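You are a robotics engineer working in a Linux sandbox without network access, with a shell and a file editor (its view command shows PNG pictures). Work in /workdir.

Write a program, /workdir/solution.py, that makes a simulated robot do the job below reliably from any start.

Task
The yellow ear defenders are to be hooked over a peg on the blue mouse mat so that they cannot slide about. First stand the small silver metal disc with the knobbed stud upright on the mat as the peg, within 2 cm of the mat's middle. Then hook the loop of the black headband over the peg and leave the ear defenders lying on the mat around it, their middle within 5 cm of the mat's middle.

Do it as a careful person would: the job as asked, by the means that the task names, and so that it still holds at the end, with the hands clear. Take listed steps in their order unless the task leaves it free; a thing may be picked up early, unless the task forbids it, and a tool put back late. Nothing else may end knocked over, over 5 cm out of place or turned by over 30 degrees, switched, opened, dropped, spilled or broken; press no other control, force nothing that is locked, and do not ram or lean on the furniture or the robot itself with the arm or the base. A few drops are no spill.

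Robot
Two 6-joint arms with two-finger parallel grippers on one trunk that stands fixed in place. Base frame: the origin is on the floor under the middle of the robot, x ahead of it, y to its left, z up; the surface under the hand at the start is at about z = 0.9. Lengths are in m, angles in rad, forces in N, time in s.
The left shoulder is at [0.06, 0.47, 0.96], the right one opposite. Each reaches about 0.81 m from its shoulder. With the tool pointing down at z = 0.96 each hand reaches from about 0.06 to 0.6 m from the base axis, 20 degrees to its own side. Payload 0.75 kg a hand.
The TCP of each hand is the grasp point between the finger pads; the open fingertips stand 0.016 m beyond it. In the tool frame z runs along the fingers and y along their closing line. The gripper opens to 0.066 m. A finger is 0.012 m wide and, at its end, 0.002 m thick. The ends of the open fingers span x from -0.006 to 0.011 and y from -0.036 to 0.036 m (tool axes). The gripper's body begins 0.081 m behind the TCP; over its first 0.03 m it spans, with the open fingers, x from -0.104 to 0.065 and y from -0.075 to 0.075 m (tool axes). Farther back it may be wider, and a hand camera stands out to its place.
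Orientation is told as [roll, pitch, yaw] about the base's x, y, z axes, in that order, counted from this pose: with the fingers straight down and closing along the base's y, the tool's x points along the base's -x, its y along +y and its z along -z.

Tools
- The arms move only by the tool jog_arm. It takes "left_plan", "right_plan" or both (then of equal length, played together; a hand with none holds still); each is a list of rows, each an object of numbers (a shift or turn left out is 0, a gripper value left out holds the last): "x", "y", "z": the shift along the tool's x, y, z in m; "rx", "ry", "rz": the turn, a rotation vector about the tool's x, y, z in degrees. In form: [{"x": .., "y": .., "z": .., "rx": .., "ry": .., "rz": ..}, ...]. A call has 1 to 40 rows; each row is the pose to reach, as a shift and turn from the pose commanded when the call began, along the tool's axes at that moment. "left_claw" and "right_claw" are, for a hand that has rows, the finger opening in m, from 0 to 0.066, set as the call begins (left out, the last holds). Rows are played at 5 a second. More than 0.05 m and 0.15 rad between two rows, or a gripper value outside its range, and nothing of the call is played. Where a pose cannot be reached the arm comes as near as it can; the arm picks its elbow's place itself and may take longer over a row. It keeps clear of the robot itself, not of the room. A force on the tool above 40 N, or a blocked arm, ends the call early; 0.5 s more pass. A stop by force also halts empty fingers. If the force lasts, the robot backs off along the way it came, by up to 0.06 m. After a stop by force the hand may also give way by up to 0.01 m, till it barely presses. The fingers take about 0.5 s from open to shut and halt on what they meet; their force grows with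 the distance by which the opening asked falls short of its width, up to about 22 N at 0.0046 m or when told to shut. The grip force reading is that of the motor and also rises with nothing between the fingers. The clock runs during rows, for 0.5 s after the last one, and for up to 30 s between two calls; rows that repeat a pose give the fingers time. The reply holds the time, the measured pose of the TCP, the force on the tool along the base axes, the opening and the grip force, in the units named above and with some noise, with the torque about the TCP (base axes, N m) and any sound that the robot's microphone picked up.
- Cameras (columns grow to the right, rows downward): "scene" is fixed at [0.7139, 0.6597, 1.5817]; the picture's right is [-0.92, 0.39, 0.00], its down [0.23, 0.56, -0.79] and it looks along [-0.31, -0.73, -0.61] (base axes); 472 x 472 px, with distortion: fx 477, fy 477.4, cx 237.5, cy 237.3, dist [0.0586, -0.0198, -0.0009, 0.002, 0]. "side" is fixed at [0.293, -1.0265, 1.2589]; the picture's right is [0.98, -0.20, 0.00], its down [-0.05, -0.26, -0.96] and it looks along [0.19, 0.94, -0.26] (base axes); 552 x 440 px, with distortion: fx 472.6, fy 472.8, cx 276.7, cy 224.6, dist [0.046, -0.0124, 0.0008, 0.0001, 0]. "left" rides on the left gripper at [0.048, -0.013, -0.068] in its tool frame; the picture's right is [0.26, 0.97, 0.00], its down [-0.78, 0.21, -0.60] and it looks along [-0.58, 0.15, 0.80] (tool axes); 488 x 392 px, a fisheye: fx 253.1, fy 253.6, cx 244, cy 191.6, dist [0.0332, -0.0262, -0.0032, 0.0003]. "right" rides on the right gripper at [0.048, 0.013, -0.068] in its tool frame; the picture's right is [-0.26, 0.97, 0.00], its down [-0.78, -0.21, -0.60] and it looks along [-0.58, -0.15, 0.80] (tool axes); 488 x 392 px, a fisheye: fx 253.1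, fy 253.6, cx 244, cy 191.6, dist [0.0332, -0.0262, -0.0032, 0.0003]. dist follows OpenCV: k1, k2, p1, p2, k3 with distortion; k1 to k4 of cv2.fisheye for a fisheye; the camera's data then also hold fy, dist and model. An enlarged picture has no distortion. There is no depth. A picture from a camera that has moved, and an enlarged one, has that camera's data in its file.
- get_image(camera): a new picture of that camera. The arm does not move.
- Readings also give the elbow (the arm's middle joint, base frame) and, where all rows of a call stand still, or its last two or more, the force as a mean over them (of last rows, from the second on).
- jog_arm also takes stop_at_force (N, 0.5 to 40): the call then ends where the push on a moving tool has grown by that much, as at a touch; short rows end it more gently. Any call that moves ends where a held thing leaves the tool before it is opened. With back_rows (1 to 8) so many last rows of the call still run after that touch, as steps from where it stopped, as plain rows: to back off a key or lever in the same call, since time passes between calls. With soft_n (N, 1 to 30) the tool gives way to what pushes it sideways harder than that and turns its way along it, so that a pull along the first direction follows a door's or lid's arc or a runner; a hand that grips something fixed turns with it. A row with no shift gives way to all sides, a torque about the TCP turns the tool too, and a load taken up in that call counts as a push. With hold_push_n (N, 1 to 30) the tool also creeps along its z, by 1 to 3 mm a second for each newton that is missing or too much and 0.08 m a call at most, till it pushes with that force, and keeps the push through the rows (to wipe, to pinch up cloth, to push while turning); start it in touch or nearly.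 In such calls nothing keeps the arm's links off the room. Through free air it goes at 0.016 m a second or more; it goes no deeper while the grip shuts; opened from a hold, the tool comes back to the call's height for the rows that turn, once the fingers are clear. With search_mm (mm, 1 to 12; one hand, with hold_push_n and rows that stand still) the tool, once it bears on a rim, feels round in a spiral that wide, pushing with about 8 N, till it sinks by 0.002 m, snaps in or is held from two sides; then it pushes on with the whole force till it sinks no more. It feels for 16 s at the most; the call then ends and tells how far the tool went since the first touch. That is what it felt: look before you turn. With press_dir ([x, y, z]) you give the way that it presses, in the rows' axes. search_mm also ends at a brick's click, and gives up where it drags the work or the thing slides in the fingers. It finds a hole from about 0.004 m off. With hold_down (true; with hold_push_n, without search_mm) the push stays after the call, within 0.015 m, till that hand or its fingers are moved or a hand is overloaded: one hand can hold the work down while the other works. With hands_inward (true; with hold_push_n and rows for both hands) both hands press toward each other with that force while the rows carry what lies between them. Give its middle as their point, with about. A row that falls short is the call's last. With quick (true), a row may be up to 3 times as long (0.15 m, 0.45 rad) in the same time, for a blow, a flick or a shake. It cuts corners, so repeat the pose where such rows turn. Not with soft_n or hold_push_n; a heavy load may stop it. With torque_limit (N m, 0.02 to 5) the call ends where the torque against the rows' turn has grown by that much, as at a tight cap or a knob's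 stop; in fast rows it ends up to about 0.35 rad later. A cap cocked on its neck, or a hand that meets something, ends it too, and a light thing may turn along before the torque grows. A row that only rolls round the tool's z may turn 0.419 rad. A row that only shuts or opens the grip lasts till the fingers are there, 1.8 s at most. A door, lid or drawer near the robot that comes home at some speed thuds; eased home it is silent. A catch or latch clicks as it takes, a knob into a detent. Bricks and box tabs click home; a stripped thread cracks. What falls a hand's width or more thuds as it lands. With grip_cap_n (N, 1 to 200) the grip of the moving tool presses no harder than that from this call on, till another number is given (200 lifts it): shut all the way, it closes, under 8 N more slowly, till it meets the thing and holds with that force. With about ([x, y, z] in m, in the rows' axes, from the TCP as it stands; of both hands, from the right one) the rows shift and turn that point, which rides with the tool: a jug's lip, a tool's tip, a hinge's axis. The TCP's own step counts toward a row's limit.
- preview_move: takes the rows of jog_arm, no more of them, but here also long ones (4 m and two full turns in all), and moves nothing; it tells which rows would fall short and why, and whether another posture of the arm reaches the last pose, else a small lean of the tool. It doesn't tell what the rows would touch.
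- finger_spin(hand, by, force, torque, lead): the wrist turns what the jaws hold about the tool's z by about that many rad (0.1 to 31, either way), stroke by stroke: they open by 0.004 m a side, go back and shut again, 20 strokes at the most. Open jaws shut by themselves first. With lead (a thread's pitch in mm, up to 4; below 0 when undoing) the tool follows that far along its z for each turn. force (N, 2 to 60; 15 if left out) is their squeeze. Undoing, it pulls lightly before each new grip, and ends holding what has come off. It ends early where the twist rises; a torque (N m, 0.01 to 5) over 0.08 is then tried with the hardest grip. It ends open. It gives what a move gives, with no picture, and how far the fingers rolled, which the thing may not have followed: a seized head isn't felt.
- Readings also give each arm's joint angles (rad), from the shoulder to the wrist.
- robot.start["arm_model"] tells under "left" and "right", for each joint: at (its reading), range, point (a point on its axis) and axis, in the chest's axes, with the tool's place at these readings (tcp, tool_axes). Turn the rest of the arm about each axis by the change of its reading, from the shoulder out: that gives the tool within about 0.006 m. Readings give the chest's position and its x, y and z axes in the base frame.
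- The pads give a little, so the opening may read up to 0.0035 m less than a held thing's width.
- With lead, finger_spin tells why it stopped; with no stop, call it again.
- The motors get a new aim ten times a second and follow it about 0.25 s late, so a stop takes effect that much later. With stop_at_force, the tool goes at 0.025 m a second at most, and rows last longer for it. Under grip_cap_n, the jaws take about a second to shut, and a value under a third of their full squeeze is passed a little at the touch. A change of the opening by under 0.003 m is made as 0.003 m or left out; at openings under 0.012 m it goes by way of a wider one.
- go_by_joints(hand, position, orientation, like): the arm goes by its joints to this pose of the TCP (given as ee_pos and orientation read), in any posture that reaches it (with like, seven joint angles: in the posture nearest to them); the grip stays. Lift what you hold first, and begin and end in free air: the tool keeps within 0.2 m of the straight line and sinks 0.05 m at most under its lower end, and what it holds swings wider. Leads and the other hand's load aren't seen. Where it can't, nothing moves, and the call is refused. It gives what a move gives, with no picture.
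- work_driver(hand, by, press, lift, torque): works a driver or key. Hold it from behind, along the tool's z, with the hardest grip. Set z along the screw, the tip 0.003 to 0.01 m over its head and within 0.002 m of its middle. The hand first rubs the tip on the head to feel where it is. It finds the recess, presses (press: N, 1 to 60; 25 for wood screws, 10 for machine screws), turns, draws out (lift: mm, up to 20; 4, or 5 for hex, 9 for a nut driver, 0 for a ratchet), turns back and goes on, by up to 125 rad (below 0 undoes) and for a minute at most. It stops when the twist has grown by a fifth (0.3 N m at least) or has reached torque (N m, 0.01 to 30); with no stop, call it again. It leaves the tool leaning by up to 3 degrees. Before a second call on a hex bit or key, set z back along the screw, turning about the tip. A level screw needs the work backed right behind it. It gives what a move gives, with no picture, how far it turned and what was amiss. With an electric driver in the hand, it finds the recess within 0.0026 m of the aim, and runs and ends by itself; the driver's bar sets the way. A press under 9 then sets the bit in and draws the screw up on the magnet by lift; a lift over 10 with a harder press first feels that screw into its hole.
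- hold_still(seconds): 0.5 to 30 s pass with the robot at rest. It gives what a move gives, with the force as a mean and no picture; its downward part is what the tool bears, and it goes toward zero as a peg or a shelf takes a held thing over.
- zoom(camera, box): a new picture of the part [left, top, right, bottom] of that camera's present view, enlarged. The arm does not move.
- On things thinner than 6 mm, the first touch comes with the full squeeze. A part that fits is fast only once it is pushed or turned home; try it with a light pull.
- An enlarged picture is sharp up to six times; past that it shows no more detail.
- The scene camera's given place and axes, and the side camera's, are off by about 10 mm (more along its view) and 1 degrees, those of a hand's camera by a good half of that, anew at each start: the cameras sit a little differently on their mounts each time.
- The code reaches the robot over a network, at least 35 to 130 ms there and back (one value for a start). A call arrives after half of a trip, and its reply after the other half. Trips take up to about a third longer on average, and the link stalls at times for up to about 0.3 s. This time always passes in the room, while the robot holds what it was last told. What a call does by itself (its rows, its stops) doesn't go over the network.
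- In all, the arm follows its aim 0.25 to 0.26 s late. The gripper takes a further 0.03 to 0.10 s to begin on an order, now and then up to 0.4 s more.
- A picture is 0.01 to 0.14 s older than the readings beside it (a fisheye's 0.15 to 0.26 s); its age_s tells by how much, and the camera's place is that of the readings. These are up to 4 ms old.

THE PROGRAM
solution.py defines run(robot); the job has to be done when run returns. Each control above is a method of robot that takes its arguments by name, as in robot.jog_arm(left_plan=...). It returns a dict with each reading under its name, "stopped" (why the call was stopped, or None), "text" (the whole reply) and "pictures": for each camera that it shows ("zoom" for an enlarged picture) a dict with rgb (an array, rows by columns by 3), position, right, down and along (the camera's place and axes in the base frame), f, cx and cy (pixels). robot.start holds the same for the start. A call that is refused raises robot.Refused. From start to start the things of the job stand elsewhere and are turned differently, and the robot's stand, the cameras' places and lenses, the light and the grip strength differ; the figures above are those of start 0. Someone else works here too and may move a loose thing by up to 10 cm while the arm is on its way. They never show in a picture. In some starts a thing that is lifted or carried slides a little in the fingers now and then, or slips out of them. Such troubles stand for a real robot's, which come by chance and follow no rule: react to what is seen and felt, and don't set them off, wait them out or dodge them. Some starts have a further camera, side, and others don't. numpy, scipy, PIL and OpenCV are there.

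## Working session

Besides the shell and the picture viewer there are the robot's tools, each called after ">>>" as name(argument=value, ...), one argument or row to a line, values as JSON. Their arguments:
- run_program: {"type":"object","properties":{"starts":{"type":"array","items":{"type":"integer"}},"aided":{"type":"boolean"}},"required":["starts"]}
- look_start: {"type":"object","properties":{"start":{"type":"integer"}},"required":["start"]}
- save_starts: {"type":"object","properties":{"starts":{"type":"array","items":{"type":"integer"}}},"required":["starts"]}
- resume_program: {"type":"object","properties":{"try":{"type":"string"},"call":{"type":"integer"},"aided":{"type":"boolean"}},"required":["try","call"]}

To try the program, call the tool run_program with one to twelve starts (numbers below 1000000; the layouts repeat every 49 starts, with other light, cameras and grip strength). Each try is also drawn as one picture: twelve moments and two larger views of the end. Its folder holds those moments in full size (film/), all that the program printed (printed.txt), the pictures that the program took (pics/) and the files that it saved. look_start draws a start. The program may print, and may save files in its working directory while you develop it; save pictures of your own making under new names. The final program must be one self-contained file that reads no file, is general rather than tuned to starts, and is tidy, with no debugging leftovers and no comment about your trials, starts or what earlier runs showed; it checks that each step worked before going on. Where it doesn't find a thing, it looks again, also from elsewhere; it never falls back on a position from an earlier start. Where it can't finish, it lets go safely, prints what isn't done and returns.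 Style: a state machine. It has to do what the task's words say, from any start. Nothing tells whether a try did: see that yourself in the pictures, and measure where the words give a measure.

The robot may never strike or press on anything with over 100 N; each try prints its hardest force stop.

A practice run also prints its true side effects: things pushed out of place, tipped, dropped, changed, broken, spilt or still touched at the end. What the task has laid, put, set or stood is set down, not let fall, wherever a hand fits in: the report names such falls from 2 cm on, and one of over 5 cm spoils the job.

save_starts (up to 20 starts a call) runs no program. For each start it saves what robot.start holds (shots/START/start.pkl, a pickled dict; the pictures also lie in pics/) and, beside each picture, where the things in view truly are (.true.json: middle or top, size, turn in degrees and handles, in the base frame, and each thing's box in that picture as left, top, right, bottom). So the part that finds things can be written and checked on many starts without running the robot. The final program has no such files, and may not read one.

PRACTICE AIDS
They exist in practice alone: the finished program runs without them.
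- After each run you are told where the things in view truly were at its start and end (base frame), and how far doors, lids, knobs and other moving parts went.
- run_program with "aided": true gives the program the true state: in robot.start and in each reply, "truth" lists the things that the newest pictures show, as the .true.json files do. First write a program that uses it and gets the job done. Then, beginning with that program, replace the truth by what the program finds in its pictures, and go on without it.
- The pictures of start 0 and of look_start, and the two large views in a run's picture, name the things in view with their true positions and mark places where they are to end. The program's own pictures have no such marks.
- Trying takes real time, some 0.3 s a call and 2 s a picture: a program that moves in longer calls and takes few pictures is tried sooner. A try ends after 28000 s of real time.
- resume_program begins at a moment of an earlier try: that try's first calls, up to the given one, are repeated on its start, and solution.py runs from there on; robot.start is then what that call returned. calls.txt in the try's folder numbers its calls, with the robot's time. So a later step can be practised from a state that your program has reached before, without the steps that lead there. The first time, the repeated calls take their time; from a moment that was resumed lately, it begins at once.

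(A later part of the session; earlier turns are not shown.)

```bash
cd /workdir && cat src/40_search.py src/45_room.py src/50_arms.py
```

```text
# ---------------------------------------------------------------- finding things without a first guess

WORK_AREA = ((0.18, 0.86), (-0.55, 0.7))


def bench_grid(step, area=WORK_AREA):
    (x0, x1), (y0, y1) = area
    xs, ys = np.meshgrid(np.arange(x0, x1, step), np.arange(y0, y1, step), indexing="ij")
    return np.stack([xs, ys, np.full(xs.shape, BENCH)], -1)


def colour_patches(view, colour, height, least, step=0.005):
    """The patches of a colour on a level plane, largest first, each as its points."""
    grid = bench_grid(step) + [0, 0, height]
    uv = view.pixels(grid)
    mask = ((look_up(view.maps[colour], uv) > 0.6) & view.shows(uv)).astype(np.uint8)
    mask = cv2.morphologyEx(mask, cv2.MORPH_OPEN, np.ones((2, 2), np.uint8))
    count, labels = cv2.connectedComponents(cv2.dilate(mask, np.ones((13, 13), np.uint8)) if colour == YELLOW else mask)
    patches = [grid[(labels == k) & (mask > 0)][:, :2] for k in range(1, count)]
    return sorted((p for p in patches if len(p) * step ** 2 > least), key=len, reverse=True)


def guess_mat(view):
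    """Poses at which a blue patch of about the mat's size lies."""
    guesses = []
    for patch in colour_patches(view, BLUE, MAT_THICKNESS, 0.015)[:4]:
        middle, sides, angle = cv2.minAreaRect(patch.astype(np.float32))
        for quarter in (0, 1):
            slack = MAT_HALF - np.roll(sides, quarter) / 2
            if slack.min() < -0.025:
                continue
            ways = [(0,) if s < 0.012 else (-s, s) for s in slack]
            base = lying(*middle, (angle + 90 * quarter) * DEG)
            guesses += [base @ shift(dx, dy) for dx in ways[0] for dy in ways[1]]
    return guesses


def paint(view, shape, pose):
    """Which colour each pixel should have; -1 beside the shape."""
    numbers, rims = draw(view, shape, pose)
    return np.array([-1] + [piece.colour for piece, _, _ in rims], np.int8)[numbers]


def guess_ears(view):
    """The poses at which the ear defenders best explain a yellow patch and the black next to it."""
    guesses = []
    for patch in colour_patches(view, YELLOW, 0.05, 0.001)[:2]:
        middle = np.r_[patch.mean(0), BENCH + 0.05]
        around = view.pixels(np.vstack([middle + circle(0.2, z) for z in (-0.05, 0.04)]))
        low = np.clip(around.min(0), 0, np.array(view.size[::-1]) - 2).astype(int)
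        window = np.s_[low[1]:max(int(around[:, 1].max()), low[1] + 2), low[0]:max(int(around[:, 0].max()), low[0] + 2)]
        shown = view.hidden[window] == 0
        merits = {YELLOW: (2.0 * view.maps[YELLOW][window] - 0.8) * shown,
                  BLACK: (view.maps[BLACK][window] - 0.6) * shown}
        span = max(2, int(0.045 * view.scale_at(middle)))
        level = view.pixels(middle + [[0.01, 0, 0], [0, 0.01, 0]]) - view.pixels(middle)
        for yaw in np.arange(0, 360, 15) * DEG:
            pose = lying(*middle[:2], yaw) @ shift(0, 0.045)
            colours = paint(view, EARS, pose)[window]
            total = sum(cv2.matchTemplate(np.pad(merit.astype(np.float32), span), (colours == colour).astype(np.float32),
                                          cv2.TM_CCORR) for colour, merit in merits.items())
            _, merit, _, corner = cv2.minMaxLoc(total)
            move = 0.01 * np.linalg.solve(level.T, np.array(corner, float) - span)
            guesses.append((merit, shift(*move) @ pose))
    return [pose for _, pose in sorted(guesses, key=lambda guess: -guess[0])[:4]]


def guess_round(view, shape, area, floor, count):
    """The places in an area where the edges of an upright round shape are best met."""
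    step = max(0.003, 1.6 / view.scale_at(np.r_[np.mean(area, axis=1), BENCH]))
    grid = bench_grid(step, area)
    grid[..., 2] = floor(grid)
    blur = cv2.GaussianBlur(view.maps[PLAIN], (0, 0), 0.8)
    slope = [cv2.Sobel(blur, cv2.CV_32F, *order) / 8 for order in ((1, 0), (0, 1))]
    merits = np.zeros(grid.shape[:2], np.float32)
    eye = view.pose[:3, 3]
    block = max(4, int(0.12 * (eye[2] - BENCH) / step))
    for i in range(0, grid.shape[0], block):
        for j in range(0, grid.shape[1], block):
            places = grid[i:i + block, j:j + block]
            middle = places.mean((0, 1))
            if not view.shows(view.pixels(places + [0, 0, 0.02])).any():
                continue
            edges = outline(view, shape, shift(*middle), max(2.0, 0.008 * view.scale_at(middle)), masked=False)
            if len(edges.points) < 12:
                continue
            uv = view.pixels(places[..., None, :] + edges.points)
            du, dv = (look_up(part, uv) for part in slope)
            across = du * edges.normals[:, 0] + dv * edges.normals[:, 1]
            across = np.where(edges.colours == PLAIN, np.abs(across), across)
            along = np.abs(du * edges.normals[:, 1] - dv * edges.normals[:, 0])
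            seen = view.shows(uv)
            met = np.clip((across - 1.5 * along) / (np.abs(across) + along + 0.012), -0.3, 1.0) * seen
            merits[i:i + block, j:j + block] = met.sum(-1) / np.maximum(seen.sum(-1), 0.6 * len(edges.points))
    peaks = (merits == cv2.dilate(merits, np.ones((9, 9), np.uint8))) & (merits > 0.12)
    order = np.argsort(-merits[peaks])[:count]
    return [shift(*place) for place in grid[peaks][order]]


def find_mount(view, tool, opening):
    """The hand camera's true pose in the tool frame, from where it sees the two fingertips."""
    shares = np.linspace(0.12, 0.88, 12)[:, None, None]
    lines = (TIP_LINES[:, 0] + shares * (TIP_LINES[:, 1] - TIP_LINES[:, 0]) + [0, opening / 2, 0]).reshape(-1, 3)
    onward = np.tile(TIP_LINES[:, 1] - TIP_LINES[:, 0], (len(shares), 1)) * 0.01
    sides = np.repeat([-1, 1], len(lines))[:, None]
    mirror = np.c_[np.ones(len(sides)), sides, np.ones(len(sides))]
    points, onward = np.tile(lines, (2, 1)) * mirror, np.tile(onward, (2, 1)) * mirror
    heading = view.pixels(points + onward, tool) - view.pixels(points, tool)
    normals = sides * heading[:, ::-1] * [-1, 1] / np.linalg.norm(heading, axis=1, keepdims=True)
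    edges = Edges(points, normals, np.full(len(points), SHADE))
    told = inverse(tool) @ view.pose

    def place(values):
        return view.pose @ nudge(values[:3], values[3:]) @ inverse(told)

    aside = np.arange(-0.016, 0.0161, 0.001)
    moves = np.stack(np.meshgrid(aside, aside, np.arange(-0.027, 0.03, 0.003)), -1).reshape(-1, 3)
    uv = view.pixels(points[::2] + (moves @ told[:3, :3].T)[:, None], tool)
    light = view.maps[PLAIN]
    contrast = np.clip(look_up(light, uv + 3 * normals[::2]) - look_up(light, uv - 3 * normals[::2]), -0.3, 1.0)
    spread = np.diag([0.007] * 3 + [0.005, 0.005, 0.009]) ** 2
    fit = align(view, lambda pose: edges, place, np.r_[0, 0, 0, moves[contrast.mean(1).argmax()]],
                np.zeros(6), spread, (5, 4, 3, 3))
    return told @ inverse(nudge(fit.values[:3], fit.values[3:])), fit.score


def fit_lying(view, shape, guess, pivot, doubt, reaches):
    """Fits a thing that lies level, together with the camera's errors in aim (about pivot) and height.

    doubt is the covariance of x, y, yaw, the three errors in aim and the one in height.
    Gives the thing's pose, the correction of the camera's pose and the fit.
    """
    def thing(values):
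        return shift(*values[:2]) @ guess @ turn("z", values[2])

    def correction(values):
        return nudge(values[3:6], pivot + [0, 0, values[6]]) @ shift(*-pivot)

    fit = align(view, lambda pose: outline(view, shape, pose), lambda values: inverse(correction(values)) @ thing(values),
                np.zeros(7), np.zeros(7), doubt, reaches)
    return thing(fit.values), correction(fit.values), fit


def looks_into(view, beaker):
    """Whether the camera looks steeply into a mouth there that is darker than what lies around it."""
    x, y, z = view.pose[:3, 3] - beaker[:3, 3] - [0, 0, BEAKER_HEIGHT]
    inner, outer = (view.pixels(circle(share * BEAKER_RADIUS, BEAKER_HEIGHT), beaker) for share in (0.6, 1.25))
    seen = view.shows(inner) & view.shows(outer)
    steps = look_up(view.maps[PLAIN], outer) - look_up(view.maps[PLAIN], inner)
    return np.hypot(x, y) < 1.5 * z and seen.sum() > 8 and np.percentile(steps[seen], 25) > 0.15


# ---------------------------------------------------------------- room around things

@functools.lru_cache(maxsize=None)
def hand_points(opening):
    """Points on the outside of a hand, in the tool frame."""
    points = []
    for piece in finger_shape(opening)[::2]:
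        points += [np.linspace(piece.points[tip], piece.points[root], 5) for tip, root in ((0, 6), (1, 7), (2, 4), (3, 5))]
    points += [piece.points[4:] for piece in finger_shape(opening)[1::2]]
    for xs, ys, zs in HAND_BOXES:
        points.append(box(np.linspace(*xs, 3), np.linspace(*ys, 5 if ys[1] > 0.05 else 2), zs))
    return np.vstack(points)


def off_drum(points, radius, height):
    beside, above = np.hypot(points[..., 0], points[..., 1]) - radius, points[..., 2] - height
    return np.where((beside > 0) & (above > 0), np.hypot(beside, above), np.maximum(beside, above))


def off_peg(points):
    return np.minimum(off_drum(points, PEG_RADIUS, DISC_HEIGHT), off_drum(points, 0.011, PEG_HEIGHT))


def off_beaker(points):
    return off_drum(points, BEAKER_RADIUS + 0.02, BEAKER_HEIGHT + 0.01)


def off_cups(points):
    x, y, z = np.moveaxis(points - [0, -0.046, 0.045], -1, 0)
    size = ((x / 0.063) ** 4 + ((y / 0.05) ** 2 + (z / 0.04) ** 2) ** 2) ** 0.25 + 1e-9
    return np.sqrt(x * x + y * y + z * z) * (1 - 1 / size)


def off_ears(points):
    x, y, z = np.moveaxis(points - [0, 0.037, 0], -1, 0)
    return np.minimum(off_cups(points), np.maximum(np.abs(np.hypot(x, y) - BAND_RADIUS) - 0.005, z - 0.047)) - 0.008


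# For each thing: how far around it room is measured, and the distance of points in its own frame.
DISTANCES = {"peg": (0.09, off_peg), "beaker": (0.17, off_beaker), "ears": (0.17, off_ears)}


def without(things, name):
    return {other: pose for other, pose in things.items() if other != name}


def clearance(points, things):
    """The least distance of each set of points (... x n x 3) from the things that stand up from the bench."""
    least = np.full(points.shape[:-1], 0.1)
    for name in DISTANCES.keys() & things.keys():
        (x, y, z), (reach, distance) = things[name][:3, 3], DISTANCES[name]
        near = (np.abs(points[..., 0] - x) < reach) & (np.abs(points[..., 1] - y) < reach) & (points[..., 2] < z + reach)
        least[near] = np.minimum(least[near], distance(apply(inverse(things[name]), points[near])))
    return least.min(-1)


def mat_overhang(mat, points):
    """How far points lie beyond the mat's edge; below zero on it."""
    return (np.abs(apply(inverse(mat), points)[..., :2]) - MAT_HALF).max(-1)


def floor_under(things, points):
    on_mat = mat_overhang(things["mat"], points) < 0 if "mat" in things else np.zeros(points.shape[:-1])
    return BENCH + MAT_THICKNESS * on_mat


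# ---------------------------------------------------------------- the arms

SHOULDERS = {"left": np.array([0.06, 0.47, 0.96]), "right": np.array([0.06, -0.47, 0.96])}
UPPER_ARM, FOREARM, HAND_LENGTH = np.array([0.0595, 0.0, 0.3]), 0.3, 0.2
UPPER_LENGTH, UPPER_BEND = np.linalg.norm(UPPER_ARM), np.arctan2(UPPER_ARM[0], UPPER_ARM[2])
# The joint ranges that are used: inside the real ones, off the straight wrist, and off the stretched
# elbow, where the joints' friction reads as a large force.
JOINT_LOW = np.array([-2.0, -1.2, 0.61, -1.8, 0.3, -2.88])
JOINT_HIGH = np.array([2.0, 1.16, 2.7, 1.8, 2.08, 2.88])
COMMAND_LOW = np.array([-3.0, -1.8, 0.33, -3.0, 0.1, -3.04])
COMMAND_HIGH = np.array([3.0, 1.215, 3.0, 3.0, 2.19, 3.04])
TRIM_GAIN = np.array([0.5, 0.8, 0.6, 0.3, 0.3, 0.3])
WIDE_OPEN = 0.066


def link_poses(side, joints):
    """The poses of the elbow, the wrist and the tool."""
    q = np.moveaxis(joints, -1, 0)
    elbow = shift(*SHOULDERS[side]) @ turn("z", q[0]) @ turn("y", q[1]) @ shift(*UPPER_ARM) @ turn("y", q[2])
    wrist = elbow @ shift(z=FOREARM) @ turn("z", q[3]) @ turn("y", q[4])
    return elbow, wrist, wrist @ shift(z=HAND_LENGTH) @ turn("z", q[5])


def joints_for(side, tool):
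    """The joint angles for tool poses; out of reach, the elbow comes out stretched."""
    x, y, z = np.moveaxis(tool[..., :3, 3] - HAND_LENGTH * tool[..., :3, 2] - SHOULDERS[side], -1, 0)
    cosine = (x * x + y * y + z * z - UPPER_LENGTH ** 2 - FOREARM ** 2) / (2 * UPPER_LENGTH * FOREARM)
    fold = np.arccos(cosine.clip(-1, 1))
    swing = np.arctan2(y, x)
    lift = (np.arctan2(np.hypot(x, y), z) - UPPER_BEND
            - np.arctan2(FOREARM * np.sin(fold), UPPER_LENGTH + FOREARM * np.cos(fold)))
    elbow = fold + UPPER_BEND
    wrist = turn("y", -lift - elbow) @ turn("z", -swing) @ tool
    return np.stack([swing, lift, elbow, np.arctan2(wrist[..., 1, 2], wrist[..., 0, 2]),
                     np.arccos(wrist[..., 2, 2].clip(-1, 1)), np.arctan2(wrist[..., 2, 1], -wrist[..., 2, 0])], -1)


def slack(joints):
    """How far the joint that is nearest to an end of its range lies inside it."""
    return np.minimum(joints - JOINT_LOW, JOINT_HIGH - joints).min(-1)


def joint_lag(side, joints, rising):
    """By how much sag and friction keep each joint off its command, as it rises or falls."""
    reach = np.linalg.norm(spot(link_poses(side, joints)[2]) - SHOULDERS[side][:2])
    return np.where(rising, [-0.003, 0.014 * reach, 0.001, 0, 0, 0], [0.003, 0.085 * reach, 0.014, 0, 0, 0])


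def straight(start, end, step=0.02, angle=0.1):
    """Poses along a straight line, turning the short way."""
    rotvec = rotvec_of(inverse(start) @ end)
    offset = end[:3, 3] - start[:3, 3]
    count = int(max(np.linalg.norm(offset) / step, np.linalg.norm(rotvec) / angle)) + 1
    return np.array([shift(*share * offset) @ start @ nudge(share * rotvec) for share in np.arange(1, count + 1) / count])


def by_joints(side, start, end):
    """Joint angles from start to end, in steps that the arm takes in one row."""
    moved = np.linalg.norm(np.diff(link_poses(side, np.linspace(start, end, 9))[2][:, :3, 3], axis=0), axis=1).sum()
    return np.linspace(start, end, int(max(moved / 0.035, np.abs(end - start).max() / 0.11)) + 2)


class Setback(Exception):
    """A step did not go as planned."""


class Arm:
    """One arm. Poses given to it are true ones: it allows for what its camera has shown of its errors."""

    def __init__(self, robot, readings, side):
        self.robot, self.readings, self.side = robot, readings, side
        self.aim = self.reading
        self.trim = np.zeros(6)
        self.rising = np.ones(6, bool)
        self.tilt = np.zeros(3)
        self.tilt_doubt = 0.07
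        self.rise = 0.0
        self.told_mount = self.mount = None
        self.mount_score = -1.0

    @property
    def reading(self):
        rotation = Rotation.from_euler("xyz", self.readings[self.side + "_orientation"])
        return make_pose(rotation, self.readings[self.side + "_ee_pos"]) @ turn("y", np.pi)

    @property
    def opening(self):
        return self.readings[self.side + "_grip_width"]

    @property
    def pose(self):
        return self.true_pose(self.reading)

    def roll(self, tool):
        return turn("z", joints_for(self.side, tool)[..., 5])

    def true_pose(self, reading):
        """The hand's error in aim arises before the last joint, so it does not roll with the tool."""
        roll = self.roll(reading)
        return shift(z=self.rise) @ reading @ inverse(roll) @ nudge(self.tilt) @ roll

    def joints(self, pose):
        """The joint angles that read when the tool truly has this pose."""
        roll = self.roll(pose)
        return joints_for(self.side, shift(z=-self.rise) @ pose @ inverse(roll) @ nudge(-self.tilt) @ roll)

    def correct(self, correction):
        """Takes in how the hand's true pose differs from the believed one."""
        pose, roll = correction @ self.pose, self.roll(self.reading)
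        self.tilt = rotvec_of(roll @ inverse(self.reading) @ pose @ inverse(roll))
        self.rise = pose[2, 3] - self.reading[2, 3]
        self.tilt_doubt = 0.025

    def eased(self, pose):
        """The pose, leaned a little toward the shoulder where the elbow would else be stretched."""
        axis = np.cross(SHOULDERS[self.side] - pose[:3, 3], pose[:3, 2])
        for angle in np.arange(0, 12, 0.5) * DEG:
            leaned = turned_about(pose[:3, 3], angle * axis / np.linalg.norm(axis)) @ pose
            if self.joints(leaned)[2] > JOINT_LOW[2] - 0.03:
                return leaned
        return pose

    def outside(self, tools, opening):
        """Points on the hand and under the forearm, for each of the tool's poses."""
        elbow, wrist, _ = link_poses(self.side, self.joints(tools))
        forearm = np.linspace(wrist[..., :3, 3], elbow[..., :3, 3], 6, axis=-2) - [0, 0, 0.035]
        return np.concatenate([apply(tools, hand_points(opening)), forearm], -2)

    def shape(self):
        """The room that the arm takes up, in the base frame."""
        elbow, wrist, _ = link_poses(self.side, joints_for(self.side, self.reading))
        ends = [SHOULDERS[self.side] - [0, 0, 0.05], elbow[:3, 3], wrist[:3, 3]]
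        around = box(*[(-0.04, 0.04)] * 3)
        pieces = [np.vstack([a + around, b + around]) for a, b in zip(ends, ends[1:])]
        pieces += [apply(self.pose, box(*sides)) for sides in HAND_BOXES]
        pieces += [apply(self.pose, piece.points) for piece in finger_shape(self.opening)]
        return [solid(points, BLACK, "arm") for points in pieces]

    def call(self, name, **arguments):
        reply = getattr(self.robot, name)(**arguments)
        self.readings.update(reply)
        return reply

    def play(self, aims, opening=None, **options):
        """Sends commanded poses as rows. Gives why they were stopped, if they were."""
        claw = {} if opening is None else {self.side + "_claw": float(opening)}
        for first in range(0, len(aims), 40):
            batch = aims[first:first + 40]
            rows = [dict(zip(("x", "y", "z", "rx", "ry", "rz"), map(float, np.r_[step[:3, 3], rotvec_of(step) / DEG])))
                    for step in inverse(self.aim) @ batch]
            stopped = self.call("jog_arm", **{self.side + "_plan": rows}, **claw, **options)["stopped"]
            self.aim = self.reading if stopped else batch[-1]
            if stopped:
                self.trim[:] = 0
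                return stopped
        return None

    def drive(self, path, opening=None, touching=False):
        """Moves through joint angles, leading each joint's command by its lag."""
        last = start = joints_for(self.side, self.reading)
        if slack(path).min() < min(slack(start), 0) - 0.18:
            raise Setback(f"the {self.side} arm does not reach there")
        aims = [self.aim]
        for joints in path:
            moving = np.abs(joints - last) > 0.002
            self.rising = np.where(moving, joints > last, self.rising)
            last = np.where(moving, joints, last)
            command = (joints - joint_lag(self.side, joints, self.rising) - self.trim).clip(COMMAND_LOW, COMMAND_HIGH)
            aims.extend(straight(aims[-1], link_poses(self.side, command)[2], 0.048, 0.145))
        stopped = self.play(np.array(aims[1:] + aims[-1:]), opening)
        if stopped:
            raise Setback(stopped)
        if not touching:
            reached = joints_for(self.side, self.reading)
            misses = (reached - path[-1]) * (np.abs(path[-1] - start) > 0.002)
            self.trim = (self.trim + TRIM_GAIN * misses).clip(-0.03, 0.03)

    def follow(self, poses, opening=None, touching=False):
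        self.drive(self.joints(np.array([self.eased(pose) for pose in poses])), opening, touching)

    def move(self, pose, opening=None, step=0.02, within=0.003):
        """Goes straight to a pose, and corrects what is left of the way."""
        self.follow(straight(self.pose, pose, step), opening)
        for _ in range(3):
            if np.linalg.norm(self.pose[:3, 3] - pose[:3, 3]) < within:
                break
            self.follow(pose[None])

    def travel(self, pose, things, opening=WIDE_OPEN):
        """Takes the empty hand to a pose by its joints, raising the arm where something is in the way."""
        path = by_joints(self.side, joints_for(self.side, self.reading), self.joints(self.eased(pose)))
        raises = np.arange(0, 0.6, 0.04)
        tools = self.true_pose(link_poses(self.side, path[:, None] - raises[:, None] * np.eye(6)[1])[2])
        points = self.outside(tools, WIDE_OPEN)
        room = np.minimum(clearance(points, things), points[..., 2].min(-1) - BENCH - 0.02)
        needed = raises[np.argmax((room > 0.035) | (raises == raises[-1]), axis=1)]
        needed = (needed - 0.04 * np.abs(np.subtract.outer(*[np.arange(len(path))] * 2))).max(1)
        raised = path - needed[:, None] * np.eye(6)[1]
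        self.drive(np.vstack([by_joints(self.side, path[0], raised[0])[1:], raised[1:],
                              by_joints(self.side, raised[-1], path[-1])[1:]]), opening)

    def set_opening(self, opening, rows=4, **options):
        self.play(np.array([self.aim] * rows), opening, **options)

    def take_view(self):
        """A picture from the hand's camera, posed as truly as is known, with the fingers masked."""
        view = View(self.call("get_image", camera=self.side)["pictures"][self.side])
        if self.told_mount is None:
            self.told_mount = inverse(self.reading) @ view.pose
        reading = view.pose @ inverse(self.told_mount)
        if self.mount is None or self.opening > 0.06:
            mount, score = find_mount(view, reading, self.opening)
            if score > self.mount_score:
                self.mount, self.mount_score = mount, score
        view.pose = self.true_pose(reading) @ self.mount
        view.hide(finger_shape(self.opening), self.true_pose(reading))
        return view

    def tool_in(self, view):
        """Where the tool was when a picture was taken."""
        return view.pose @ inverse(self.mount)


def pointing(side, place, lean, roll=0.0):
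    """The tool at a place, its fingers leaning away from the shoulder and its camera on the shoulder's side."""
    bearing = np.arctan2(*(place[:2] - SHOULDERS[side][:2])[::-1])
    return shift(*place) @ turn("z", bearing) @ turn("y", np.pi - lean) @ turn("z", roll)


def overlooking(side, inward, reach, height, lean):
    """High over the bench with the camera on it; the place is told from the shoulder, swung inward by an angle."""
    bearing = -np.sign(SHOULDERS[side][1]) * inward
    return pointing(side, SHOULDERS[side] + [reach * np.cos(bearing), reach * np.sin(bearing), height], lean)
```

```bash
cd /workdir && cat src/60_plans.py src/70_scene.py
```

```text
# ---------------------------------------------------------------- grips

# A way to hold a thing: the grips (tool poses in the thing's frame) and their costs, the opening before the grip,
# the range of widths in it, the height of the carry, and the thing's feet and outside.
Load = namedtuple("Load", "name grips costs opening widths lift feet outside")


def pinch(place, yaw, lean, twist=0.0, flip=0.0):
    """A grip from above with the fingertips just off the ground: they close along the y axis turned by yaw."""
    tool = (shift(*place) @ turn("z", yaw) @ turn("x", -twist) @ turn("y", np.pi + lean) @ turn("z", flip)
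            @ shift(-0.0025, 0, -0.006))
    tips = apply(tool, box((-0.0023, 0.0073), (-0.013, 0.013), (0.0183,)))
    return shift(z=0.0045 - tips[:, 2].min()) @ tool


def usable(choices, opening, keep_off=None):
    """The grips, and their costs, at which the hand is clear of the ground and of what it is to keep off."""
    grips, costs = (np.array(column) for column in zip(*choices))
    hand = hand_points(opening)
    points = apply(grips, hand)
    clear = (points[..., 2] > np.where(hand[:, 2] < -0.04, 0.014, -0.001)).all(-1)
    if keep_off is not None:
        clear &= keep_off(points).min(-1) > 0.007
    return grips[clear], costs[clear], opening


def peg_load():
    choices = [(pinch((0, 0), yaw, lean), (lean / 0.6) ** 2 + 0.4 * (lean > 0))
               for yaw in np.arange(0, 360, 15) * DEG for lean in np.array([-44, -36, -27, -15, 0, 15, 27, 36, 44]) * DEG]
    rim = circle(PEG_RADIUS, 0.0, 8)
    return Load("peg", *usable(choices, WIDE_OPEN), (0.042, 0.056), 0.022, rim, rim * 1.3)


def band_load():
    """Grips on the headband, at angles from its crown. Its wall leans outward there; a twist is told beyond that."""
    choices = []
    for angle, lean, twist, flip in itertools.product(
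            np.arange(-80, 81, 20) * DEG, np.array([-44, -34, -23, -12, 0, 12, 23, 34, 44]) * DEG, (0, 12 * DEG), (0, np.pi)):
        place = (0.985 * BAND_RADIUS * np.sin(angle), 0.037 + BAND_RADIUS * np.cos(angle))
        choices.append((pinch(place, -angle, lean, (10 * DEG + twist) * np.cos(angle), flip),
                        (lean / 0.6) ** 2 + (angle / 1.1) ** 2 + (twist / 0.3 - 0.5) ** 2))
    feet = np.array([[-0.045, -0.055, 0], [0.045, -0.055, 0], [0, 0.09, 0]])
    cup = [[x, y, 0.02] for x, y in ((0.02, 0.0), (0.045, -0.004), (0.062, 0.0), (0.063, -0.045), (0.05, -0.085),
                                     (0.02, -0.096))]
    half = np.vstack([cup, circle(BAND_RADIUS + 0.004, 0.02 + PEG_HEIGHT, 12)[:4] + [0, 0.037, 0]])
    return Load("ears", *usable(choices, 0.032, off_cups), (0.004, 0.02), 0.03, feet, np.vstack([half, half * [-1, 1, 1]]))


def cup_load(load):
    """Grips on one ear cup, with a finger between the cushions."""
    choices = [(shift(side * 0.039, -0.045, 0.041) @ turn("z", np.pi / 2) @ turn("y", np.pi - lean) @ turn("z", flip)
                @ shift(-0.0025, 0, -0.031), (lean / 0.9) ** 2)
               for side, lean, flip in itertools.product((-1, 1), np.array([0, 15, 30, 42, 54, 66]) * DEG, (0, np.pi))]
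    return Load("ears", *usable(choices, 0.062), (0.038, 0.056), 0.018, load.feet, load.outside)


def dragging_load(load, depth=0.017):
    """Slanting holds over the headband's upper edge. They reach farthest, but are not fit for lifting."""
    choices = []
    for angle, lean, twist, flip in itertools.product(
            np.arange(-100, 101, 10) * DEG, np.arange(-54, 55, 6) * DEG, np.array([0, 15, 28, 38, 46]) * DEG, (0, np.pi)):
        edge = BAND_FRAME @ turn("z", -angle) @ shift(0, BAND_RADIUS, BAND_HALF_WIDTH)
        grip = (edge @ turn("x", -twist) @ shift(y=depth * np.tan(twist) / 2) @ turn("y", np.pi + lean) @ turn("z", flip)
                @ shift(-0.0025, 0, depth / np.sqrt(np.cos(lean)) - 0.0183))
        choices.append((grip, (lean / 1.2) ** 2 + (twist / 1.2) ** 2 + (angle / 3) ** 2))
    return Load("ears", *usable(choices, 0.04, off_cups), (0.003, 0.036), 0.0, load.feet, load.outside)


LOADS = {"peg": peg_load(), "ears": band_load()}
# These serve only to bring the ear defenders to where the usual grips reach.
BY_CUP, DRAGGED = cup_load(LOADS["ears"]), dragging_load(LOADS["ears"])


# ---------------------------------------------------------------- planning a carry

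STAND_OFF = 0.075
# Other equipment stands at the back of the bench and to the right of the mat.
FARTHEST, PAST_THE_MAT = 0.81, 0.16
LOOP_MIDDLE = 0.032
RELAY_COST = 2.0
DRAG = 0.11
CROSSING_PITCH = 13 * DEG
# The path holds the thing's poses as if on the ground; a carry that is not final ends on the bench.
Carry = namedtuple("Carry", "arm load grip path final")


def aloft(load, poses, others):
    """How a thing is carried above poses on the ground: low, but near the peg with the headband tipped up."""
    raised = shift(z=load.lift) @ poses
    if "peg" not in others or not load.lift:
        return raised
    pitch = CROSSING_PITCH * ramp(-gap(poses @ shift(y=0.037), others["peg"]), -0.15, -0.1)
    return raised @ shift(y=-0.05) @ turn("x", pitch) @ shift(y=0.05)


def goal_place(name, things):
    return shift(*spot(things["mat" if name == "peg" else "peg"]), BENCH + MAT_THICKNESS)


def goals_for(name, things):
    """The poses in which a thing may end, each with a cost."""
    mat, poses = things["mat"], goal_place(name, things) @ turn("z", np.arange(0, 360, 15) * DEG)
    if name == "peg":
        return poses, np.zeros(len(poses))
    poses = poses @ shift(y=-LOOP_MIDDLE)
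    overhang = mat_overhang(mat, apply(poses, LOADS[name].outside)).max(-1)
    return poses, 15 * overhang.clip(0) + (80 * (gap(poses, mat) - 0.034).clip(0)) ** 2


def stands_free(load, poses, others, margin):
    """Whether the thing, set down in these poses, would be clear of the others."""
    return clearance(apply(poses, load.outside) * [1, 1, 0] + [0, 0, BENCH + 0.01], others) > margin


def relays_for(load, things, near_edge):
    """Free poses on the bench at which a thing can be set down to be gripped anew, each with a cost."""
    x, y, yaw = (part.ravel() for part in np.meshgrid(np.arange(0.36, 0.66, 0.045), np.arange(-0.15, 0.3, 0.05),
                                                      np.arange(0, 360, 30) * DEG))
    poses = lying(x, y, yaw)
    feet = apply(poses, load.feet)
    free = (feet[..., 0].min(-1) > near_edge + 0.01) & (y > things["mat"][1, 3])
    free &= stands_free(load, poses, without(things, load.name), 0.03)
    poses[:, 2, 3] = floor_under(things, feet).mean(-1)
    return poses[free], RELAY_COST + 0.8 * (mat_overhang(things["mat"], feet[free]).min(-1) < 0.015)


def room_for(points, others):
    return np.minimum(clearance(points, others), FARTHEST - points[..., 0].max(-1))


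def leeway(load, joints):
    """The slack of the joints. To drag a thing, the arm may stretch a little farther than to carry it."""
    return slack(joints + np.eye(6)[2] * (0.0 if load.lift else 0.07))


def stance_costs(arm, load, poses, others):
    """For each pose of the thing and each grip, how awkward it is to take it up or set it down so."""
    tools = poses[:, None] @ load.grips
    costs = np.full(tools.shape[:2], np.inf)
    near = np.linalg.norm(tools[..., :3, 3] - HAND_LENGTH * tools[..., :3, 2] - SHOULDERS[arm.side], axis=-1) < 0.63
    lifted = shift(z=load.lift / 4) @ aloft(load, poses, others)[:, None] @ load.grips
    stages = np.array([tools[near], tools[near] @ shift(z=-STAND_OFF), lifted[near]])
    joints = arm.joints(stages)
    spare = leeway(load, joints).min(0)
    strain = 1.8 * ramp(-joints[..., 2].min(0), -1.05, -0.54) ** 2 + 0.5 * ramp(-spare, -0.15, 0.0)
    strain += 0.15 * np.abs(joints[0, :, 3]) + 0.05 * np.abs(joints[0, :, 5])
    able = (spare > 0) & (np.ptp(joints, axis=0).max(-1) < 1.0)
    room = room_for(arm.outside(stages[:2, able], load.opening), others).min(0)
    strain[able] += np.where(room > 0.003, 0.5 * ramp(-room, -0.02, 0.0), np.inf)
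    costs[near] = np.where(able, strain, np.inf)
    return costs + load.costs / 2


def find_path(arm, load, grip, start, end, others):
    """The best way with one bend that is in reach and clear, and what it costs beyond a straight one."""
    ring = circle(0.09, 0.0, 8)[:, :2]
    middle = (spot(start) + spot(end)) / 2
    bends = np.vstack([middle, middle + ring, middle + 1.8 * ring, spot(start) + ring, spot(end) + ring])
    bends, turned = np.repeat(bends, 3, axis=0), np.tile([0.5, 0.1, 0.9], len(bends))
    length = np.linalg.norm(bends - spot(start), axis=1) + np.linalg.norm(spot(end) - bends, axis=1)
    corners = np.stack(np.broadcast_arrays(np.r_[spot(start), 0.0], np.c_[bends, turned], np.r_[spot(end), 1.0]))
    x, y, share = np.concatenate([np.linspace(*corners[:2], 12, endpoint=False), np.linspace(*corners[1:], 13)]).T
    poses = lying(x, y, yaw_of(start) + share * wrap(yaw_of(end) - yaw_of(start)), max(start[2, 3], end[2, 3]))
    tools = aloft(load, poses, others) @ grip
    joints = arm.joints(tools)
    able = (leeway(load, joints).min(1) > -0.02) & (np.abs(np.diff(joints, axis=1)).max((1, 2)) < 0.7)
    if not able.any():
        return None, np.inf
    poses = poses[able]
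    swept = apply(poses, load.outside)
    room = room_for(np.concatenate([swept, arm.outside(tools[able], load.widths[1])], -2), others)
    room = np.minimum(room, swept[..., 1].min(-1) - others["mat"][1, 3] + PAST_THE_MAT)
    leaving, arriving = room[:, :1] + 0.25 * gap(poses, start), room[:, -1:] + 0.25 * gap(poses, end)
    lack = (np.minimum(leaving, arriving).clip(max=0.025) - room).max(1)
    clear = (lack < 0.012) & (room > leaving.clip(max=0.0) - 0.003).all(1)
    costs = (length[able] - gap(start, end) + 0.04 * np.abs(turned[able] - 0.5) + 30 * lack.clip(0)
             + 2 * ramp(-joints[able, :, 2].min(1), -0.82, -0.58) ** 2 + np.where(clear, 0.0, np.inf))
    return np.concatenate([poses[costs.argmin()], end[None]]), costs.min()


def bend(path, start, end):
    """The path stretched so that it begins and ends at slightly different poses."""
    errors = [np.r_[new[:3, 3] - old[:3, 3], wrap(yaw_of(new) - yaw_of(old))]
              for old, new in ((path[0], start), (path[-1], end))]
    x, y, z, yaw = np.linspace(*errors, len(path)).T
    return shift(x, y, z) @ path @ turn("z", yaw)


def way_costs(pose, poses):
    return gap(pose, poses) + 0.25 * wrap(yaw_of(pose) - yaw_of(poses)) ** 2


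def cheapest_carry(arms, load, start, stops, totals, others):
    """The cheapest carry that has a path, with its stop and its cost. totals holds a cost per arm, stop and grip."""
    totals = totals + way_costs(start, stops)[:, None]
    order = np.argsort(totals, axis=2)[..., :5]
    totals = np.take_along_axis(totals, order, 2)
    best = None, None, np.inf
    for index in np.argsort(totals, axis=None)[:120]:
        which, stop, _ = place = np.unravel_index(index, totals.shape)
        if totals[place] + 0.2 >= best[2]:
            break
        grip = load.grips[order[place]]
        path, cost = find_path(arms[which], load, grip, start, stops[stop], others)
        if totals[place] + cost < best[2]:
            best = Carry(arms[which], load, grip, path, False), stop, totals[place] + cost
    return best


def plan_drag(arms, start, others):
    """A short pull that brings the ear defenders nearer to an arm; or None."""
    for arm in sorted(arms, key=lambda arm: np.linalg.norm(spot(start) - SHOULDERS[arm.side][:2])):
        bearing = np.arctan2(*(SHOULDERS[arm.side][:2] - spot(start))[::-1]) + np.arange(-45, 46, 15) * DEG
        stops = shift(DRAG * np.cos(bearing), DRAG * np.sin(bearing)) @ start
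        stops = stops[stands_free(DRAGGED, stops, others, 0.02)]
        stances = stance_costs(arm, DRAGGED, np.concatenate([start[None], stops]), others)
        carry = cheapest_carry([arm], DRAGGED, start, stops, (stances[0] + stances[1:])[None], others)[0]
        if carry is not None:
            return carry
    return None


def plan_carry(arms, name, things, near_edge, aside=False):
    """The first carry of the cheapest chain of carries that takes a thing to its goal, or aside; or None."""
    usual, others, start = LOADS[name], without(things, name), things[name]
    goals, goal_costs = goals_for(name, things)
    relays, relay_costs = relays_for(usual, things, near_edge)
    if aside:
        goals = relays[(gap(relays, things["mat"]) > 0.2) & (gap(relays, things["peg"]) > 0.2)]
        goal_costs = np.zeros(len(goals))
    stops, own_costs = np.concatenate([goals, relays]), np.r_[goal_costs, relay_costs]

    def stances_for(load, poses):
        return np.array([stance_costs(arm, load, poses, others) for arm in arms])

    stances = stances_for(usual, stops)
    proven = np.arange(len(stops)) < len(goals)
    costs = np.where(proven, own_costs, np.inf)
    for _ in range(2):
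        ends = np.isfinite(costs)
        landing = stances[:, ends] + costs[ends, None]
        onward = [(stances[:, k] + (landing + way_costs(stop, stops[ends])[:, None]).min(1, initial=np.inf)).min()
                  for k, stop in enumerate(stops)]
        costs = own_costs + np.where(proven, 0.0, np.add(onward, 0.3))

    for load in (usual, BY_CUP) if name == "ears" else (usual,):
        taking = stances_for(load, start[None])
        best = np.unique(np.argsort(taking[:, 0])[:, :60])
        load = load._replace(grips=load.grips[best], costs=load.costs[best])
        both_ends = taking[..., best] + stances_for(load, stops)
        for tried in range(8):
            ends = np.where(proven | (tried < 7), costs, np.inf)
            carry, stop, _ = cheapest_carry(arms, load, start, stops, both_ends + ends[:, None], others)
            if carry is None:
                break
            if proven[stop]:
                return carry._replace(final=stop < len(goals) and not aside)
            nearer = np.where(costs < costs[stop], costs, np.inf)
            onward = cheapest_carry(arms, usual, stops[stop], stops, stances[:, [stop]] + stances + nearer[:, None], others)[2]
            costs[stop], proven[stop] = own_costs[stop] + onward, True
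        if not aside:
            costs[:len(goals)] = np.inf
    return plan_drag(arms, start, others) if name == "ears" else None


# ---------------------------------------------------------------- what lies where

# For each thing: its shape, what may hide it, and the least score, number and share of edges for a sighting.
Kind = namedtuple("Kind", "shape hidden_by score count shown")
KINDS = {"mat": Kind(MAT, ("ears", "peg"), 0.55, 40, 0.15),
         "ears": Kind(EARS, (), 0.55, 50, 0.25),
         "beaker": Kind(BEAKER, ("ears",), 0.62, 35, 0.5),
         "peg": Kind(PEG, ("ears", "beaker"), 0.55, 24, 0.5)}
REACHES = (14, 10, 7, 5, 4, 3, 3)
Sighting = namedtuple("Sighting", "pose correction score merit")


def doubts(name, place, yaw, tilt, heading, height):
    """The covariance for fit_lying. Round things keep their yaw; the beaker's mouth gives its own distance."""
    yaw = yaw if name in ("mat", "ears") else 1e-5
    height = 0.015 if name == "beaker" else height
    return np.diag([place, place, yaw, tilt, tilt, heading, height]) ** 2


def masked(view, name, things):
    """The view with the things blanked that may stand in front of the named one."""
    view = copy.copy(view)
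    view.hidden = view.hidden.copy()
    for other in things.keys() & KINDS[name].hidden_by:
        view.hide(KINDS[other].shape, things[other], 2)
    return view


def guesses_for(view, name, things, area):
    if name == "mat":
        return guess_mat(view)
    if name == "ears":
        return guess_ears(view)
    places = guess_round(view, KINDS[name].shape, area, lambda at: floor_under(things, at), 6)
    return [place @ turn("z", yaw_of(things.get(name, place))) for place in places]


def sightings(view, name, guesses, pivot, doubt, reaches=REACHES):
    """The fits from these guesses that pass for the thing, the best first."""
    kind, found = KINDS[name], []
    for guess in guesses:
        pose, correction, fit = fit_lying(view, kind.shape, guess, pivot, doubt, reaches)
        if fit.score < kind.score or fit.count < kind.count:
            continue
        pictured = inverse(correction) @ pose
        shown = fit.count / len(outline(view, kind.shape, pictured, masked=False).points)
        if shown > kind.shown and (name != "beaker" or looks_into(view, pictured)):
            found.append(Sighting(pose, correction, fit.score, fit.score * fit.count ** 0.15))
    return sorted(found, key=lambda one: -one.merit)


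def bare_mat_at(view, peg):
    """Whether the mat's blue shows where the peg's face should."""
    uv = view.pixels(np.vstack([circle(radius, DISC_HEIGHT) for radius in (0.012, 0.018)]), peg)
    shown = view.shows(uv)
    return shown.mean() > 0.4 and np.median(look_up(view.maps[BLUE], uv[shown])) > 0.6


def survey_view(view, tilt_doubt):
    """Searches a whole picture. The mat and the ear defenders also level the camera."""
    found, poses = {}, {}
    for name in KINDS:
        large = name in ("mat", "ears")
        clear = masked(view, name, poses)
        doubt = (doubts(name, 0.03, 0.2, 0.005 if view.levelled else tilt_doubt, 0.002, 0.01) if large
                 else doubts(name, 0.01, 0.0, 0.002, 0.001, 0.003))
        seen = sightings(clear, name, guesses_for(clear, name, poses, WORK_AREA), view.pose[:3, 3], doubt,
                         REACHES if large else (4, 3, 2, 2))
        if seen:
            found[name], poses[name] = seen[:3 if name == "peg" else 1], seen[0].pose
            if large:
                view.level(seen[0].correction)
    return found


def most_agreed(seen):
    """The pose that the sightings from several pictures back best."""
    poses = np.array([one.pose for one in seen])
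    weights = np.array([(one.score - 0.5) ** 2 for one in seen])
    return poses[np.argmax((gap(poses[:, None], poses) < 0.06) @ weights + 0.1 * weights)]


def viewing(arm, target, distance, roll=0.0):
    """A pose in reach from which the hand's camera has a target above the fingertips, as steeply as may be."""
    for lean in np.arange(0, 66, 5) * DEG:
        pose = pointing(arm.side, target, lean, roll) @ shift(x=0.32 * distance - 0.026, z=-distance)
        if slack(arm.joints(pose)) > 0.08:
            break
    return pose


class Scene:
    """The poses of the things, kept up to date from pictures."""

    def __init__(self):
        self.things = {}

    def sight(self, arm, view, name, search=True):
        """Finds a thing in a hand's picture, where it is believed to be or else around there.

        The first thing that is found in a picture also shows the hand's errors.
        """
        clear, pivot = masked(view, name, self.things), arm.tool_in(view)[:3, 3]
        camera = (0.006, 0.0005, 0.002) if view.levelled else (arm.tilt_doubt, 0.005, 0.004)
        seen = sightings(clear, name, [self.things[name]], pivot, doubts(name, 0.012, 0.06, *camera))
        if search and not (seen and seen[0].score > 0.75):
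            guesses = guesses_for(clear, name, self.things, np.add.outer(spot(self.things[name]), [-0.14, 0.14]))
            seen += sightings(clear, name, guesses, pivot, doubts(name, 0.02, 0.2, *camera))
        if seen:
            best = max(seen, key=lambda one: one.merit)
            self.things[name] = best.pose
            if not view.levelled:
                arm.correct(best.correction)
                view.level(best.correction)
        return bool(seen)

    def sight_held(self, arm, view, name, grip):
        """Finds how a thing hangs in the fingers; its weight may have turned it about them."""
        tool = arm.tool_in(view)
        rigid = tool @ inverse(grip)
        axis = np.cross([0, 0, 1], rigid[:3, 3] - tool[:3, 3])
        axis /= np.linalg.norm(axis) + 1e-9
        seen = []
        for slide, swing, droop in itertools.product((0.0, 0.012), (0, -12, 12, -24, 24), (0, 9, -7, 18)):
            guess = shift(z=-slide) @ turned_about(tool[:3, 3], (droop * axis + swing * tool[:3, 1]) * DEG) @ rigid
            seen += sightings(view, name, [guess], tool[:3, 3], doubts(name, 0.005, 0.08, 0.1, 0.001, 0.005), (20,) + REACHES)
            seen.sort(key=lambda one: -one.merit)
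            if seen and seen[0].score > 0.75:
                break
        self.things[name] = inverse(seen[0].correction) @ seen[0].pose if seen else rigid
        return bool(seen)
```

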